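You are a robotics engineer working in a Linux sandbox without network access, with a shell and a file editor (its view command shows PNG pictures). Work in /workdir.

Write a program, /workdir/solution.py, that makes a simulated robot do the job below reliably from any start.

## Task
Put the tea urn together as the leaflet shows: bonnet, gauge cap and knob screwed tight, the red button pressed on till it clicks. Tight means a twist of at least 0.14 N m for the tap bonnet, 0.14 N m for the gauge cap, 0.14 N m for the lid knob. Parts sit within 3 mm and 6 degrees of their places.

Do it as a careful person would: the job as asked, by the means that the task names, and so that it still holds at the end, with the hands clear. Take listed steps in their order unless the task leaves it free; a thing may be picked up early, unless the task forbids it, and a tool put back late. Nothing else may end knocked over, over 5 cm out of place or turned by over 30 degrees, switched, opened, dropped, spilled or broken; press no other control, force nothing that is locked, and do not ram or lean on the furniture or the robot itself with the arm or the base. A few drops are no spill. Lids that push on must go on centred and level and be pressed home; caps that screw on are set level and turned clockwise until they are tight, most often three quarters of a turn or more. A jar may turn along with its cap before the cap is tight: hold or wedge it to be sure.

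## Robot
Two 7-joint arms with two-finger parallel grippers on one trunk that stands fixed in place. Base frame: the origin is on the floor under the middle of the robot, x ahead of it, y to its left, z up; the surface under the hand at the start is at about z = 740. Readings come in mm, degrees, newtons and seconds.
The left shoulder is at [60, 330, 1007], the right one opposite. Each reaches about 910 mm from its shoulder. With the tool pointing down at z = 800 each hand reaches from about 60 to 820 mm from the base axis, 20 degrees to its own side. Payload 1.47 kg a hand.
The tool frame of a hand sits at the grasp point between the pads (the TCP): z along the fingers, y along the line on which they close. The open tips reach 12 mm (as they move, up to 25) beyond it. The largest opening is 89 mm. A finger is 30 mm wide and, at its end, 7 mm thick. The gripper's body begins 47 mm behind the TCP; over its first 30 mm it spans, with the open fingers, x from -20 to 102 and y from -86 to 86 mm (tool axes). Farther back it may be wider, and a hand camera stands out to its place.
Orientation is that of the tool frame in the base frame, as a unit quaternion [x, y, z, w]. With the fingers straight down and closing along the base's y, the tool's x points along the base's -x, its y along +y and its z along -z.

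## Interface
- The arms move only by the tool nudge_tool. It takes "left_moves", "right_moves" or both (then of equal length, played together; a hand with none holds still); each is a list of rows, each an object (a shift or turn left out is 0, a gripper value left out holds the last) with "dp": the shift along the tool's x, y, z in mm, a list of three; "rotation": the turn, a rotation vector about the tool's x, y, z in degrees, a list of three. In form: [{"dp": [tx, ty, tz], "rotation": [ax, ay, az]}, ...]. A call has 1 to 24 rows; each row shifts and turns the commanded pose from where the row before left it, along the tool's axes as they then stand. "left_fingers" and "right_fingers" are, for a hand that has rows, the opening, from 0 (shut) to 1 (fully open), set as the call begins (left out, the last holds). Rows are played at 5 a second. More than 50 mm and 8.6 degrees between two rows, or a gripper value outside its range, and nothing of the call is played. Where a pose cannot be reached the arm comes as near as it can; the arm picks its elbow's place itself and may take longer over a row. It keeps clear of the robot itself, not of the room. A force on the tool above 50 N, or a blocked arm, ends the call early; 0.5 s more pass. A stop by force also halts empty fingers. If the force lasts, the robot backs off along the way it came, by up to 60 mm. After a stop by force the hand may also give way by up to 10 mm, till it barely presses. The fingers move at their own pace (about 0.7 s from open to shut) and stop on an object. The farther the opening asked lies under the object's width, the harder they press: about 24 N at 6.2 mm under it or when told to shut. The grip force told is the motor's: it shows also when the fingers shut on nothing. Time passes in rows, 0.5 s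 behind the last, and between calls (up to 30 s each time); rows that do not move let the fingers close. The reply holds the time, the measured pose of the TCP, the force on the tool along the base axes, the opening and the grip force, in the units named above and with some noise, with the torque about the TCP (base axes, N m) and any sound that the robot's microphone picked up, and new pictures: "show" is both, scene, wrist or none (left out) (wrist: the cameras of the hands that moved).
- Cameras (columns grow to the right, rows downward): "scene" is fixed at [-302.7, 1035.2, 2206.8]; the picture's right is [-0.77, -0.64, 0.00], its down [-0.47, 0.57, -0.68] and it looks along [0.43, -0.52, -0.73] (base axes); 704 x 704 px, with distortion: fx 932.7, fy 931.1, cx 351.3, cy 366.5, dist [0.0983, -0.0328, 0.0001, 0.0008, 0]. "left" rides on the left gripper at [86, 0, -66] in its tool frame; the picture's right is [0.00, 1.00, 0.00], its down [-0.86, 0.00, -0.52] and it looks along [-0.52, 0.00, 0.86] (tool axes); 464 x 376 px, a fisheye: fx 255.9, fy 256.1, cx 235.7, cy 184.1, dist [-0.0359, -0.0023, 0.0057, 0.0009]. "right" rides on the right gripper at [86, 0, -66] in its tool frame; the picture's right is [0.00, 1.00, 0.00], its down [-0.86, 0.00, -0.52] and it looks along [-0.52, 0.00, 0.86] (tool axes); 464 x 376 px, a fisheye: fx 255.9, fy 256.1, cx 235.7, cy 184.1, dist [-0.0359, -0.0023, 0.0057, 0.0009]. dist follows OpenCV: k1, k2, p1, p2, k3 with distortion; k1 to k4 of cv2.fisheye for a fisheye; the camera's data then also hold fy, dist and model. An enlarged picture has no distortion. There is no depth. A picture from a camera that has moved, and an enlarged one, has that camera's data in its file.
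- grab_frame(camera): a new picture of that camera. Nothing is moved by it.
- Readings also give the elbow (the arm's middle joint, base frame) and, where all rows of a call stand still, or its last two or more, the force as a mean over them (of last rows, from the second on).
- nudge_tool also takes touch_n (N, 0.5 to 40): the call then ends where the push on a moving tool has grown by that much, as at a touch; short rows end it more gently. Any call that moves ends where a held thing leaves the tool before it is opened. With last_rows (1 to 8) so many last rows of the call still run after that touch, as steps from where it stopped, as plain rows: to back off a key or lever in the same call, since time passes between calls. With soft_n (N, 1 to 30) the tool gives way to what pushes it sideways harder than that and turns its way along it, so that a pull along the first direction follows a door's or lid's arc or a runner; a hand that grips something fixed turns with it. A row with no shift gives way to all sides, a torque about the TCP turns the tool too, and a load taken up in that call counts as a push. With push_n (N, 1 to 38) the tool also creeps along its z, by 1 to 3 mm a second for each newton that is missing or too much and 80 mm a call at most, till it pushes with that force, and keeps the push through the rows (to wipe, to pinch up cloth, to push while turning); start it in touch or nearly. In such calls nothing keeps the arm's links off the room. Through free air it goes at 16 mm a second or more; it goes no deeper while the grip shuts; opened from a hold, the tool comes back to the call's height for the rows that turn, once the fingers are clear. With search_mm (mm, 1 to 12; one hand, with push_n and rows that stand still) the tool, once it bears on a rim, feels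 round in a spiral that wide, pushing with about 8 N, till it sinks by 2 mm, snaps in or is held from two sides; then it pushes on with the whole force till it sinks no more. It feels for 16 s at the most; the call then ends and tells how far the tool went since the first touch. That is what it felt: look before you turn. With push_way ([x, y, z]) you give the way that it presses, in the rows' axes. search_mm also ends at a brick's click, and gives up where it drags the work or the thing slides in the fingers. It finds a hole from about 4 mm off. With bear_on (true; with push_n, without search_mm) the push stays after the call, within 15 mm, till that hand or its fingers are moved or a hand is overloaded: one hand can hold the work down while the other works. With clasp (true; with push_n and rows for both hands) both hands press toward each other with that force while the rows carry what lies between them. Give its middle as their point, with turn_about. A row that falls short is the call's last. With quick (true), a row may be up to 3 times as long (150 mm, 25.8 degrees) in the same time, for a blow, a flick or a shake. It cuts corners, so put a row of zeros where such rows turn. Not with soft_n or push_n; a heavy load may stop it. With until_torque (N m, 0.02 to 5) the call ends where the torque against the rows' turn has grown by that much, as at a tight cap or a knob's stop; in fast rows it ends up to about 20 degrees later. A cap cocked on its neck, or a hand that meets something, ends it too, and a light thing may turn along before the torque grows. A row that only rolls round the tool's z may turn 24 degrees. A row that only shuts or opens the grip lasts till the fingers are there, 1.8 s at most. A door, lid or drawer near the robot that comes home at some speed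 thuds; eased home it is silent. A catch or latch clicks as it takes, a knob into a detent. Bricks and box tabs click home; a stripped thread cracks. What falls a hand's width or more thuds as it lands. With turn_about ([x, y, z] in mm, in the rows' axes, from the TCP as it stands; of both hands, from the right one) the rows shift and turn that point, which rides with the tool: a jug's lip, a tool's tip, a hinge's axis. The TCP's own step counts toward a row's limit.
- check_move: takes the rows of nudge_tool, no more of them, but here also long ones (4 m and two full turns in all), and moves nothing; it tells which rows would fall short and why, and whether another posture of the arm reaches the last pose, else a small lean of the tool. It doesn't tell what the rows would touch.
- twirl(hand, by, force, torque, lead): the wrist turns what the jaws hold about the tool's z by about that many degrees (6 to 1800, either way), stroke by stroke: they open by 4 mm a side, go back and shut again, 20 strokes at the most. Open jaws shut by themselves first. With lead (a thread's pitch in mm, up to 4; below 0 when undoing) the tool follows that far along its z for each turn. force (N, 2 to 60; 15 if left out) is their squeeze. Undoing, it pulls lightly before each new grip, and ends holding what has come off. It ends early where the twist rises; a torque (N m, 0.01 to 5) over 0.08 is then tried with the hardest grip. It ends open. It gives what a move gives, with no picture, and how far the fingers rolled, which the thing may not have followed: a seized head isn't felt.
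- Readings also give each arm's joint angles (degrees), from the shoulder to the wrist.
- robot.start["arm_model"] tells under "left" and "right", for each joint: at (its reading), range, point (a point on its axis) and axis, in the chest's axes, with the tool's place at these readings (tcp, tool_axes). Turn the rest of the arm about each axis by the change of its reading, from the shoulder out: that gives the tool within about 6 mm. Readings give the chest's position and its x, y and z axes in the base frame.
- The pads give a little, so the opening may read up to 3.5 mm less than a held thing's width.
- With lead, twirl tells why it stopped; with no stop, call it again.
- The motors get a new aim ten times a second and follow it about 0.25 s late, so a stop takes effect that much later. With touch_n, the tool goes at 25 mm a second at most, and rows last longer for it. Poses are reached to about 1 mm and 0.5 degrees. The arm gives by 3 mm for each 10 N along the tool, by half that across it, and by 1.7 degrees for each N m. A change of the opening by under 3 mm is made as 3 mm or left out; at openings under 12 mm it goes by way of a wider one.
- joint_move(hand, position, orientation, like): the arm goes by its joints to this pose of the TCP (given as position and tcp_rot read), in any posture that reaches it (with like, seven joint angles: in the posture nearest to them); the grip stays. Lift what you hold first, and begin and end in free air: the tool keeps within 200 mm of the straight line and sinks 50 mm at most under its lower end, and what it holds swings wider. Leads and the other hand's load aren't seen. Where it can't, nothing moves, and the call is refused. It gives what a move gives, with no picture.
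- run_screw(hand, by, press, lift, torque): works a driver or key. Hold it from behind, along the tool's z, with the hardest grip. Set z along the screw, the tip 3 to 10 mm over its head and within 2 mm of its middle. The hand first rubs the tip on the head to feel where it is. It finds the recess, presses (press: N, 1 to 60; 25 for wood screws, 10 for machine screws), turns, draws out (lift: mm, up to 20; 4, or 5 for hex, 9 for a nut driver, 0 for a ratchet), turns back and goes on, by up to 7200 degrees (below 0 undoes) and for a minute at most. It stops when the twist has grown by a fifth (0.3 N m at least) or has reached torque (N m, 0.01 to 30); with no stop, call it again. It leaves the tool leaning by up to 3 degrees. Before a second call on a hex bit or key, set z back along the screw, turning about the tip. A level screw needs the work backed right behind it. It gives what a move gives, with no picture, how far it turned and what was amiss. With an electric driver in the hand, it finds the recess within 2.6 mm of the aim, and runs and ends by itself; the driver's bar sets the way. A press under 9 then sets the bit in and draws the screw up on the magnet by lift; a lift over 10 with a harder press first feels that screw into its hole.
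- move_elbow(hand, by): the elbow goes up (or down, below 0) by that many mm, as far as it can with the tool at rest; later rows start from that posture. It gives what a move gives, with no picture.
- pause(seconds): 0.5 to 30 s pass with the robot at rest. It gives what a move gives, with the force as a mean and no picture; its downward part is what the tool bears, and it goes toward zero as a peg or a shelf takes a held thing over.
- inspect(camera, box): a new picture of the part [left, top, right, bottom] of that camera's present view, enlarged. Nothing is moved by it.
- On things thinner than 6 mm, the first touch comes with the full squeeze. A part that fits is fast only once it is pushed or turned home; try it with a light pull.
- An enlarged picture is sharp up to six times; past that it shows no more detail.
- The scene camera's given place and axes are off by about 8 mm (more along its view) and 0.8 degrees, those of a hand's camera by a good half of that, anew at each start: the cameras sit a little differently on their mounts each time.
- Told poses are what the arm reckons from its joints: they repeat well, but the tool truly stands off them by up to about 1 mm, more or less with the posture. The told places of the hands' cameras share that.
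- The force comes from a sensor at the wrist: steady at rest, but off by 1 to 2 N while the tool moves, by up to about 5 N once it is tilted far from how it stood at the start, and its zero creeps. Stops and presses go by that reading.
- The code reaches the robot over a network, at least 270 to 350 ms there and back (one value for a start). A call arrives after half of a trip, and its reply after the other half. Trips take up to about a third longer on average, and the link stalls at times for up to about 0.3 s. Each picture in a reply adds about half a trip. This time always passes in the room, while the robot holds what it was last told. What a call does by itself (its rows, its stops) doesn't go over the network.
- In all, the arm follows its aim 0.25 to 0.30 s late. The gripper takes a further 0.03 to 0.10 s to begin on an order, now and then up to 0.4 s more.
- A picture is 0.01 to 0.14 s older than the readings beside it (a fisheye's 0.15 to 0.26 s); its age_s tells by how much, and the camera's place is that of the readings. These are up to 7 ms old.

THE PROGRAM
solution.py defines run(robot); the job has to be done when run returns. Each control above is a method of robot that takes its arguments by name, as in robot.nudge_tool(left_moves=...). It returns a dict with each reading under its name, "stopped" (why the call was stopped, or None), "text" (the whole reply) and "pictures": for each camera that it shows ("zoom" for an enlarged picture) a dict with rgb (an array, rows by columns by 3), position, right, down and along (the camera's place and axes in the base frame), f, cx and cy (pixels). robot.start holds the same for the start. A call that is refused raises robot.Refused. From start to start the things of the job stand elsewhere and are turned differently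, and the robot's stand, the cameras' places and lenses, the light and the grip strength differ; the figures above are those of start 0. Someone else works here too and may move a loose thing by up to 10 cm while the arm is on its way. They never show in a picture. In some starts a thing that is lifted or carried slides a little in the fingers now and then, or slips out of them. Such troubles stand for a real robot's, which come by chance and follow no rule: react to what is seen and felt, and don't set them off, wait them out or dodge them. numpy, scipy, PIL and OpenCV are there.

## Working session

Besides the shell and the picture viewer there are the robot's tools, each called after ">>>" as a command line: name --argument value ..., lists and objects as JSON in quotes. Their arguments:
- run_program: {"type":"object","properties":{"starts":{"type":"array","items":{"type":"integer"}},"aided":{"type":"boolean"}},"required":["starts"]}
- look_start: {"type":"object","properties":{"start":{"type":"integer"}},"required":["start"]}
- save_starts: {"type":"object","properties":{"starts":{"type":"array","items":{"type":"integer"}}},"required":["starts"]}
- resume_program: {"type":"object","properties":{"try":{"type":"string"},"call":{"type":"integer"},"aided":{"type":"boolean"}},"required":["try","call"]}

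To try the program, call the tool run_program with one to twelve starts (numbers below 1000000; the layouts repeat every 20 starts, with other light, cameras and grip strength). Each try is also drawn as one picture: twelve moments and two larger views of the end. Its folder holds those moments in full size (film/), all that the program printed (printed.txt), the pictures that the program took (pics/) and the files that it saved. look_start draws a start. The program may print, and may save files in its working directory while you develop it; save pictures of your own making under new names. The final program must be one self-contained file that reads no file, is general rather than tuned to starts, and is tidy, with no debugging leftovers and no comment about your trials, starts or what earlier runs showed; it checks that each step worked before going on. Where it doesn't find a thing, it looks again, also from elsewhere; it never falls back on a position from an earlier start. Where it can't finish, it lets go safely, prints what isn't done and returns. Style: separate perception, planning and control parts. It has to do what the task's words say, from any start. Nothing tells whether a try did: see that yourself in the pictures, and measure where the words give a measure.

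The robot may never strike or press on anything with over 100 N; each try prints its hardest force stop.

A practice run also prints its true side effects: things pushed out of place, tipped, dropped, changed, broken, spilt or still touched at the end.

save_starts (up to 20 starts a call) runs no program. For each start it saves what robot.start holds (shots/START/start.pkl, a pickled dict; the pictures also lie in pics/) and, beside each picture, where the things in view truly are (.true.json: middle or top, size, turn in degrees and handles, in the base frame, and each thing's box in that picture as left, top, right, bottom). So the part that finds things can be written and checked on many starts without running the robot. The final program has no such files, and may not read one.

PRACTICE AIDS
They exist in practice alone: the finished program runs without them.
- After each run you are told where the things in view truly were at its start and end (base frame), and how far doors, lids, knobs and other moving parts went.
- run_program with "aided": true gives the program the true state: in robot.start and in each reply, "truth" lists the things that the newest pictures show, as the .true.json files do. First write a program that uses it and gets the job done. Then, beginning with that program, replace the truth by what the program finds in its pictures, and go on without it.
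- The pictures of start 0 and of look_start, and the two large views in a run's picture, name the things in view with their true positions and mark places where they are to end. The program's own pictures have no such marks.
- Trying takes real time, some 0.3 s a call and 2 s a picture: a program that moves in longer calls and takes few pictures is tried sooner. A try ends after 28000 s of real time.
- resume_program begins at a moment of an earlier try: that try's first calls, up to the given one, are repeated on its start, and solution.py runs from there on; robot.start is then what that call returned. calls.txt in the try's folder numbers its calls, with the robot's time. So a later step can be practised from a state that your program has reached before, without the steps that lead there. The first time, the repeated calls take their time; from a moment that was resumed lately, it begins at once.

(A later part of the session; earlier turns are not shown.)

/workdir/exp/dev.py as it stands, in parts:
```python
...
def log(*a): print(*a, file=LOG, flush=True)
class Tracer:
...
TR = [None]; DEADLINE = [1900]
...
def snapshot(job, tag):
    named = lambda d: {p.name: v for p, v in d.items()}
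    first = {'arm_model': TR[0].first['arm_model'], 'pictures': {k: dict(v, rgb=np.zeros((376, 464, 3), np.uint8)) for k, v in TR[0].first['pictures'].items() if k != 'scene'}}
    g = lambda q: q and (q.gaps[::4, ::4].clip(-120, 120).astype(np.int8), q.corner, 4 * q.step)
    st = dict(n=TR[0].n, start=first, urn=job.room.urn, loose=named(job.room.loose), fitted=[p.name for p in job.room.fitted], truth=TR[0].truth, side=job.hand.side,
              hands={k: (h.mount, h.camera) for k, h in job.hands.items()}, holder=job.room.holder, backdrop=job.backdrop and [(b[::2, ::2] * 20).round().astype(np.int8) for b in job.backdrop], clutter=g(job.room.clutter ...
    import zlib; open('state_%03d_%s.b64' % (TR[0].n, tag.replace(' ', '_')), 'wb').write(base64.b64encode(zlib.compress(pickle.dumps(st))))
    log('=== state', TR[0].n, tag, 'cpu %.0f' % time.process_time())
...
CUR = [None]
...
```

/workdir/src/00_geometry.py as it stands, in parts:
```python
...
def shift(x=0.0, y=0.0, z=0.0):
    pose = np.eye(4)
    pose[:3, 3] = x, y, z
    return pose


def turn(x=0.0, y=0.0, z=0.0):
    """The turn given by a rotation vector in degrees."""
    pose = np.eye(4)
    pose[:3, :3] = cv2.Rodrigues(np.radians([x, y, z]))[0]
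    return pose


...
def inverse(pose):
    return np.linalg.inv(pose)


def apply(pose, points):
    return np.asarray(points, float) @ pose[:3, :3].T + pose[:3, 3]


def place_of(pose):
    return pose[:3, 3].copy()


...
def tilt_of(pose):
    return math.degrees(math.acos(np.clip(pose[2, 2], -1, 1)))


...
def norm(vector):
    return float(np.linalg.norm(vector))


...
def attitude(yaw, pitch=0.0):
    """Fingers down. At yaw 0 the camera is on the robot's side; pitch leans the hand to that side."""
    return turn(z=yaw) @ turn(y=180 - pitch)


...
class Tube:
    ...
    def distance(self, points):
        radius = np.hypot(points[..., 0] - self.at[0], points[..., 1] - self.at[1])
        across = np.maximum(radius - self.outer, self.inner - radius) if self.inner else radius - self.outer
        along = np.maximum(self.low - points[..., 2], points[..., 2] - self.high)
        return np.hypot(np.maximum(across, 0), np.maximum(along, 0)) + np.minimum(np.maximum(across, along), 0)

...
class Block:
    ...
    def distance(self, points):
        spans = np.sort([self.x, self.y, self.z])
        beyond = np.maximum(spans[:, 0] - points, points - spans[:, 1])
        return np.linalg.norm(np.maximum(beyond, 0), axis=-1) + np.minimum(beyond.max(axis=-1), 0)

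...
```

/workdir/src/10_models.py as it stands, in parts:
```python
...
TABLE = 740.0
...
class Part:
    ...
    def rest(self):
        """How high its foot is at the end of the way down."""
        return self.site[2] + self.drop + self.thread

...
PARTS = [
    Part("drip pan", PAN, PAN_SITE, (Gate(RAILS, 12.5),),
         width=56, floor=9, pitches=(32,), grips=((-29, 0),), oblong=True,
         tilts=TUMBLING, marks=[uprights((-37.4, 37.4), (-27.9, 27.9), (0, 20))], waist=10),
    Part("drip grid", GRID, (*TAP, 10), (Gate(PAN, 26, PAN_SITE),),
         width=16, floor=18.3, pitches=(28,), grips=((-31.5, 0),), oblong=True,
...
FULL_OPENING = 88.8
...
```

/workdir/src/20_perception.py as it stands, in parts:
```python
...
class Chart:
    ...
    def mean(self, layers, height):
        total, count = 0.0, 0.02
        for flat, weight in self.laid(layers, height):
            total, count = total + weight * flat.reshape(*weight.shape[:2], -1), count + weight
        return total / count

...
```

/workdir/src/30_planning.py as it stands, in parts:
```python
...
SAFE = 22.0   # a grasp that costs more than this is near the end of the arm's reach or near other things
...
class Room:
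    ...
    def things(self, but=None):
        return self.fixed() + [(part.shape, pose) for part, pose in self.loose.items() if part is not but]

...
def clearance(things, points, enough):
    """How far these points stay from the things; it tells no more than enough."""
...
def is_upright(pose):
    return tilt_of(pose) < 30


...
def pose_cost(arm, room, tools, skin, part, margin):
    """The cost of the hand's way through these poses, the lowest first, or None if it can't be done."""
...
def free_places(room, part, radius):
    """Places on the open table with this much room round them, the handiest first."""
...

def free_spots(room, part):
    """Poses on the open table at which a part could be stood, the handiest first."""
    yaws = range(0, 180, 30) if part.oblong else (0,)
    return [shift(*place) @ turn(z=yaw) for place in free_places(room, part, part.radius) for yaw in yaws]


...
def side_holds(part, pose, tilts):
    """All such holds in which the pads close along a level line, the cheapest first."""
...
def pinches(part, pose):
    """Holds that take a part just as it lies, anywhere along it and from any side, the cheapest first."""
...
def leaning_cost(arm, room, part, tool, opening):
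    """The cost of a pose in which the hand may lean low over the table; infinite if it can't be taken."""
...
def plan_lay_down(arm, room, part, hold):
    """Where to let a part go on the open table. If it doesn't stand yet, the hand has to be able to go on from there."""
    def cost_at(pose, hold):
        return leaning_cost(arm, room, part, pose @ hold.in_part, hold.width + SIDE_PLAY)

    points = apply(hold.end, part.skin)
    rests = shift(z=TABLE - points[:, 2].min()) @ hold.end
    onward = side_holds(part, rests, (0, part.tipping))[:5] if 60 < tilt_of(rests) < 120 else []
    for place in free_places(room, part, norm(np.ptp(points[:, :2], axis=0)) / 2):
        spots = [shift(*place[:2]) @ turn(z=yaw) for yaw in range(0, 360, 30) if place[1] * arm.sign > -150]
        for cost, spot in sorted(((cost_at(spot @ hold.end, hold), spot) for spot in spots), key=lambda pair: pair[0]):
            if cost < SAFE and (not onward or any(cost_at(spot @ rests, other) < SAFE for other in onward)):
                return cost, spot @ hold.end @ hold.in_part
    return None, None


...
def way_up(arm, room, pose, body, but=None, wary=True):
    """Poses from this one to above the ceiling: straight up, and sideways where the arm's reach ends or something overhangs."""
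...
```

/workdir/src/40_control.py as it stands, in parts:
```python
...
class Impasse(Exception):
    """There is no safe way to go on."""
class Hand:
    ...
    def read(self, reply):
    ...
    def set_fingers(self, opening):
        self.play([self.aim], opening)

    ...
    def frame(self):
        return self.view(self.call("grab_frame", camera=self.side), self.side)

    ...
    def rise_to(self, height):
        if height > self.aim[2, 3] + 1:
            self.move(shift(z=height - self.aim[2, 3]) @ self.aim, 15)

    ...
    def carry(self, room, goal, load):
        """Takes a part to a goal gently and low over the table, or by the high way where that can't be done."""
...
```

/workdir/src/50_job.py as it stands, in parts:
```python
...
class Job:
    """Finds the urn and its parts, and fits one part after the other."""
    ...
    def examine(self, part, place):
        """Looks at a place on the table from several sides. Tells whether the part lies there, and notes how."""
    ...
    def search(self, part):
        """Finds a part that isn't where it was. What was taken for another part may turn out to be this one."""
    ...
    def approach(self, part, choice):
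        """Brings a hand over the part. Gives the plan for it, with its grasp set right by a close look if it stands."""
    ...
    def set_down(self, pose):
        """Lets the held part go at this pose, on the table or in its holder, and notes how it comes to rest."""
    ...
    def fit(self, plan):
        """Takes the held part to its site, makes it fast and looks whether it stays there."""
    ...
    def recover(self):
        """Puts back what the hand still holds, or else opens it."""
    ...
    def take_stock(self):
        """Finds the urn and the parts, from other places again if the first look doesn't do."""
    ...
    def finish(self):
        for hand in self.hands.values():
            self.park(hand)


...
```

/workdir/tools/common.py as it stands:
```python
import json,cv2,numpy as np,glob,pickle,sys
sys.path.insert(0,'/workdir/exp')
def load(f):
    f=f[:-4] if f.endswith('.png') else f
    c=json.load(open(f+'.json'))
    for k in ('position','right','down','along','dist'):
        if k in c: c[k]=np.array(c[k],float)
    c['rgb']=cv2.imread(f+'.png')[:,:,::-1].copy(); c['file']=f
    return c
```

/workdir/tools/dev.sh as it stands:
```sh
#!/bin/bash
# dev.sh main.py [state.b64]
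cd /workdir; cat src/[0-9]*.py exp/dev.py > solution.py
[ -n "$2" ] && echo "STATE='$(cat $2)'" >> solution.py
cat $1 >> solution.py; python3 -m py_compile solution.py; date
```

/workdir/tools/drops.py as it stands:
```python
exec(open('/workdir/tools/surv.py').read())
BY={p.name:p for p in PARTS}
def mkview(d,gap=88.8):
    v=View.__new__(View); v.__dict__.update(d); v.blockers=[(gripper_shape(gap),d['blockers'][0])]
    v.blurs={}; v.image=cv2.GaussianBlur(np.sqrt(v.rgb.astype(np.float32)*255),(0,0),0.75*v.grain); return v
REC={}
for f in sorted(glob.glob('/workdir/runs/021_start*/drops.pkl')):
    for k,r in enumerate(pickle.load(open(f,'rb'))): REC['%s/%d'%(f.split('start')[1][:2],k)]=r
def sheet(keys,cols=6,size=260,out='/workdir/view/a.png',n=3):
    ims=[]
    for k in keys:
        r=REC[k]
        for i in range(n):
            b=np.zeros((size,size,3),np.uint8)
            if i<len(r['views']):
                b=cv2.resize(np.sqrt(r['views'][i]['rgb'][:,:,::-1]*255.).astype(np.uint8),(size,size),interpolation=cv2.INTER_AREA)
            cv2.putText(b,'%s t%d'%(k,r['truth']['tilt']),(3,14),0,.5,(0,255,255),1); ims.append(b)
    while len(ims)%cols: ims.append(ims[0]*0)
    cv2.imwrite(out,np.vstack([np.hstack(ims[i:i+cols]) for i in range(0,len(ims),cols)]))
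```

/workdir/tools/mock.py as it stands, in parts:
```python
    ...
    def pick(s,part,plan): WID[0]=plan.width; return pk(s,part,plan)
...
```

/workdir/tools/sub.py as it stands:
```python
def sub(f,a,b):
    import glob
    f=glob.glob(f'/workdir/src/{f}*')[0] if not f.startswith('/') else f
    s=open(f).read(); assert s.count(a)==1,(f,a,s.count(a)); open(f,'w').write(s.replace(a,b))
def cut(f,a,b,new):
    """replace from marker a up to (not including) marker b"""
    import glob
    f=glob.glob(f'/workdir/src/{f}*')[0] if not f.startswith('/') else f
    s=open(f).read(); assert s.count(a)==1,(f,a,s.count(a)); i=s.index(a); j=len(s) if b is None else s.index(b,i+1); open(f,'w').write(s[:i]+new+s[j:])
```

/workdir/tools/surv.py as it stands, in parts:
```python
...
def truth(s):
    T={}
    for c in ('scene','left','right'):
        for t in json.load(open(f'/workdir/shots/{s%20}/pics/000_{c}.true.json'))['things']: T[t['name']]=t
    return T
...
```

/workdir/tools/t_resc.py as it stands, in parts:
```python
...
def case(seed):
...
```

```bash
cd /workdir && python3 - <<'EOF'
exec(open('/workdir/tools/sub.py').read())
sub('30','''    for place in free_places(room, part, norm(np.ptp(points[:, :2], axis=0)) / 2):
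        spots = [shift(*place[:2]) @ turn(z=yaw) for yaw in range(0, 360, 30) if place[1] * arm.sign > -150]
''','''    for place in free_places(room, part, min(40.0, norm(np.ptp(points[:, :2], axis=0)) / 2)):
        spots = [shift(*place[:2]) @ turn(z=yaw) for yaw in range(0, 360, 30) if place[1] * arm.sign > -150]
        spots = [spot for spot in spots if is_free(room, part, apply(spot, points))]
''')
sub('30','''def free_spots(room, part):''','''def is_free(room, part, points):
    """Whether these points of a part lie on the open table, with room round them."""
    edges = min(room.clutter.distance(points).min() - 25, room.brink.distance(points).min())
    return min(edges, clearance(room.things(part), points, 16.0)) > 15


def free_spots(room, part):''')
EOF
cat > /tmp/x.py <<'EOF'
exec(open('/workdir/tools/t_resc.py').read().split("if __name__")[0])
for seed in (176,226):
    s,arms,room,part,pose=case(seed); H=pinches(part,pose); h=H[0]; arm=arms['right']
    rests=h.end; on=side_holds(part,rests,(0,part.tipping)); print(seed,[(round(o.cost),round(180-tilt_of(rests@o.in_part))) for o in on], part.tipping, tilt_of(pose))
    for place in free_places(room,part,40):
        print(place,[ '%.0f/%.0f'%(leaning_cost(arm,room,part,sp@h.end@h.in_part,23),min(leaning_cost(arm,room,part,sp@rests@o.in_part,23) for o in on[:5])) for sp in [shift(*place[:2])@turn(z=y) for y in range(0,360,30)] if is_free(room,part,apply(sp@h.end,part.skin))])
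EOF
python3 /tmp/x.py; python3 tools/t_resc.py 66 126 166 176 226
```

```text
176 [(14, 45), (15, 55), (20, 45), (20, 55)] 2.526659769066489 90.0
[ 340. -140.  740.] ['5/inf', '4/9', '3/inf', '3/10']
[340. 340. 740.] ['inf/inf', 'inf/inf', 'inf/2', 'inf/24']
[380. 400. 740.] ['inf/inf', 'inf/inf', 'inf/inf', 'inf/inf', 'inf/inf', 'inf/9', 'inf/3', 'inf/10', 'inf/inf', 'inf/inf']
[340. 240. 740.] ['inf/inf', '4/inf', '2/3', '3/inf']
[ 340. -220.  740.] ['6/inf', '5/9', '5/inf', '5/10']
[380. 460. 740.] ['inf/inf', 'inf/inf', 'inf/inf', 'inf/inf', 'inf/inf', 'inf/inf', 'inf/3', 'inf/8', 'inf/inf', 'inf/inf']
[ 380. -100.  740.] ['2/58', '5/inf']
[380. 200. 740.] ['3/inf', '4/inf']
[420. 360. 740.] ['inf/inf', 'inf/inf', 'inf/inf', 'inf/inf', 'inf/inf', 'inf/10', 'inf/inf', 'inf/inf', 'inf/inf', 'inf/inf']
[ 380. -260.  740.] ['5/inf', '3/inf', '4/25', '5/inf']
[ 680. -220.  740.] ['5/inf', '4/inf', '4/inf', '3/inf', '2/7', '2/inf', '3/inf', '3/7', '4/inf', 'inf/inf']
[380. 300. 740.] ['10/inf', 'inf/inf', '8/inf', '7/inf', '6/11', '6/3', '6/inf', '8/inf']
[440. 480. 740.] ['inf/inf', 'inf/inf', 'inf/inf', 'inf/inf', 'inf/inf', 'inf/inf', 'inf/8', 'inf/5', 'inf/17', 'inf/inf', 'inf/inf', 'inf/inf']
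[ 380. -180.  740.] ['4/inf', '4/12', '3/9', '3/54', '3/9', '4/15']
226 [(14, 45), (15, 55), (20, 45), (20, 55)] 2.526659769066489 90.0
[680.   0. 740.] ['5/inf', '5/inf', '6/inf', '6/inf', '7/inf', 'inf/2', '7/12', '6/10', '6/inf', '5/inf', '5/inf', '4/inf']
[680.  60. 740.] ['inf/inf', 'inf/inf', 'inf/inf', 'inf/inf', 'inf/inf', 'inf/inf', 'inf/10', 'inf/9', 'inf/inf', 'inf/inf', 'inf/inf', 'inf/inf']
[680. 120. 740.] ['inf/inf', 'inf/inf', 'inf/inf', 'inf/inf', 'inf/inf', 'inf/inf', 'inf/inf', 'inf/inf']
[ 560. -100.  740.] ['3/inf', '3/inf', '4/inf', '6/inf', '5/15', 'inf/4', '4/11', '4/9', '3/9', '3/inf', '2/inf', '2/inf']
[620. -40. 740.] ['3/inf', '3/inf', '4/inf', '4/inf', '5/inf', 'inf/2', '5/11', '4/12', '3/36', '3/inf', '2/inf', '2/inf']
[ 560. -160.  740.] ['3/inf', '3/inf', '4/inf', '4/12', '7/19', 'inf/6', '4/11', '4/10', '3/24', '3/inf', '2/inf', '2/inf']
[ 520. -260.  740.] ['3/7', '3/inf', '4/31', '4/14', 'inf/inf', '7/16', '4/10', '4/inf', '3/inf', '3/inf', '2/inf', '2/inf']
[520. -60. 740.] ['inf/inf', '7/16', '6/9', '5/inf']
[620.  20. 740.] ['4/inf', '5/inf', '5/inf', 'inf/inf', '7/11', '6/9', '5/8', '4/inf']
[ 520. -320.  740.] ['3/10', '3/11', '4/9', '5/13', 'inf/inf', '5/17', '4/10', '4/inf', '3/inf', '3/15', '2/inf', '2/inf']
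[460. 480. 740.] ['inf/inf', 'inf/inf', 'inf/inf', 'inf/inf', 'inf/inf', 'inf/inf', 'inf/inf', 'inf/inf', 'inf/inf', 'inf/inf', 'inf/inf', 'inf/inf']
[620.  80. 740.] ['inf/inf', 'inf/inf', 'inf/inf', 'inf/16', 'inf/9', 'inf/12']
[ 520. -200.  740.] ['3/9', '3/inf', '4/inf', 'inf/21', '4/11', '4/9', '3/11', '2/inf']
[400. 480. 740.] ['inf/inf', 'inf/inf', 'inf/inf', 'inf/inf', 'inf/inf', 'inf/inf', 'inf/8', 'inf/inf', 'inf/inf', 'inf/inf', 'inf/inf', 'inf/inf']
66 OK 51 gauge tube t90 at [ 588. -379.] urn[  77. -329.] z0 clutter 120 near holder 0 urn lid 11 2s w12 p11 lean 0 cost 7
126 OK 43 gauge tube t90 at [ 597. -465.] urn[  36. -365.] z0 clutter 120 near holder 1 sealing ring 22 2s w12 p11 lean 20 cost 12
166 OK 51 gauge tube t90 at [ 575. -367.] urn[  64. -317.] z0 clutter 120 near urn lid 37 holder 74 2s w12 p11 lean 0 cost 11
176 OK 42 gauge tube t90 at [ 577. -244.] urn[  16. -295.] z0 clutter 120 near urn lid 3 holder 29 2s w12 p11 lean 20 cost 19
226 OK 50 gauge tube t90 at [ 611. -173.] urn[ 151. -273.] z0 clutter 120 near gauge cap 13 holder 44 7s w12 p11 lean 0 cost 10
0 of 5
```

```bash
cd /workdir && cat > exp/d3.py <<'EOF'

LIMIT = 1050
def let_fall(job, part, h, rng):
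    plan = job.approach(part, 0); job.pick(part, plan); hand, room, grip = job.hand, job.room, job.grip
    body = hand.body(grip.load); near = rng.random() < 0.35 and not part.stands; home = place_of(grip.pose)
    others = [pose for p, pose in room.loose.items()]
    for k in range(300):
        if near and k < 200: a = rng.uniform(100, 260); r = rng.uniform(115, 170); c = apply(room.urn, (r * math.cos(math.radians(a)), r * math.sin(math.radians(a)), 0))
        else: c = home + rng.normal(0, 50, 3)
        if room.brink.distance(c[None])[0] < 110 or room.clutter.distance(c[None])[0] < 70: continue
        tool = shift(*c[:2], TABLE) @ attitude(rng.uniform(0, 360), rng.choice([-1, 1]) * (45 if not part.stands else 20) + 180 - tilt_of(hand.aim))
        low = apply(tool, grip.load); tool = shift(z=TABLE + h - low[:, 2].min()) @ tool
        tool = shift(*(c - apply(tool, grip.load).mean(axis=0))[:2]) @ tool
        if clearance(room.things() + room.stand, np.vstack([apply(shift(z=-d) @ tool, grip.load) for d in (0, h / 2, h - 15)]), 12.0) < 12: continue
        cost = pose_cost(hand.arm, room, [shift(z=r) @ tool for r in (0, 40, 80)], body, None, 15.0)
        if cost is not None and cost < SAFE and way_up(hand.arm, room, tool, body): break
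    else: raise Impasse('nowhere')
    hand.carry(room, tool, grip.load)
    hand.set_fingers(min(FULL_OPENING, part.width + 30)); job.grip = None
    hand.rest(2); hand.rise_to(hand.aim[2, 3] + 70); hand.frame()
    if 'MOCK_DROP' in globals(): MOCK_DROP(part)
    t = TR[0].truth[part.name]; log('DROPPED', part.name, 'h %.0f' % h, t['centre'], 'tilt', t['tilt'], 'age', TR[0].n - t['n'], 'urn', apply(inverse(room.urn), t['centre'])); return t
def run(robot):
    TR[0] = Tracer(robot); job = Job(TR[0]); room = job.room
    rng = np.random.default_rng(int(abs(np.array(robot.start['left_position'])).sum() * 10 + abs(np.array(robot.start['right_position'])).sum() * 1000))
    job.take_stock(); parts = [p for p in PARTS if len(p.tilts) > 1]; first = rng.random() < 0.4; out = []
    weights = np.array([0.3, 0.5, 2, 4, 3, 3, 4, 3, 0.7, 3.])
    for i in rng.choice(10, 10, False, weights / weights.sum()):
        part = parts[i]; CUR[0] = part
        if TR[0].clock > LIMIT: break
        if part not in room.loose: continue
        snapshot(job, part.name); notes = []
        try:
            for h in 35, 70:
                t = let_fall(job, part, h, rng)
                if t['centre'][2] < 735: raise Impasse('floor')
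                if t['tilt'] > 15 and first: first = False; notes.append('S'); job.search(part)
                elif not job.examine(part, np.array([*(t['centre'][:2] + rng.uniform(-5, 5, 2)), TABLE])): notes.append('unseen'); job.search(part)
                if t['tilt'] > 15: break
            bad = 0
            for k in range(6):
                try:
                    if bad == 2: break
                    if part not in room.loose: notes.append('search'); job.search(part)
                    notes.append('t%.0f' % tilt_of(room.loose[part]))
                    if is_upright(room.loose[part]) and (not part.stands): break
                    plan = job.approach(part, 0); job.pick(part, plan)
                    if plan.final: job.fit(plan); notes.append('fitted'); break
                    job.set_down(plan.release @ inverse(plan.in_part))
                except Trouble as e:
                    log('TROUBLE', part.name, e); notes.append('(%s)' % str(e)[:30]); job.recover(); bad += 1
                    if 'no hand' in str(e): break
        except Exception as e:
            log(traceback.format_exc()); notes.append('FAIL ' + str(e)[:30])
            try: job.recover()
            except Exception: pass
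        log('RESULT', part.name, *notes); out.append(part.name.split()[-1] + ' ' + ' '.join(notes))
    job.finish(); snapshot(job, 'end'); print('; '.join(out))
EOF
tools/dev.sh exp/d3.py; (python3 tools/mock.py 0 1 > /tmp/o1 2>&1 & python3 tools/mock.py 2 3 > /tmp/o2 2>&1; wait; cat /tmp/o1 /tmp/o2); grep -h -B3 -A3 Error /tmp/mock[0-3]/log.txt | head -40
```

```text
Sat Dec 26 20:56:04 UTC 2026
knob t180 t90 t0; spring t90 t0; tube t90 fitted; plunger t97 t0; cap t180 t90 t0; button t180 t180 t90 t0
mock 0 done 1099 s, 564 calls, cpu 46
UNREACHABLE right [ 467.1 -322.7 1130. ] None
knob t180 t90 t0; spring t90 t0; bonnet t180 t90 t0; cap t180 t90 t0; button t180 t90 t0; tube t90 t90 fitted
mock 1 done 1150 s, 589 calls, cpu 35
tube t90 t90 fitted; plunger t97 t97 t0; knob t90 t0; bonnet t90 t0; button t90 t0; stem t100 t100 t0; spring t90 t0
mock 2 done 1063 s, 555 calls, cpu 34
bonnet t90 t0; plunger t97 t97 t0; knob t90 t90 t0; spring t90 t0; tube t90 (no hand can take the gauge tub); button t90 t0; cap t90 t0
mock 3 done 1116 s, 605 calls, cpu 39
```

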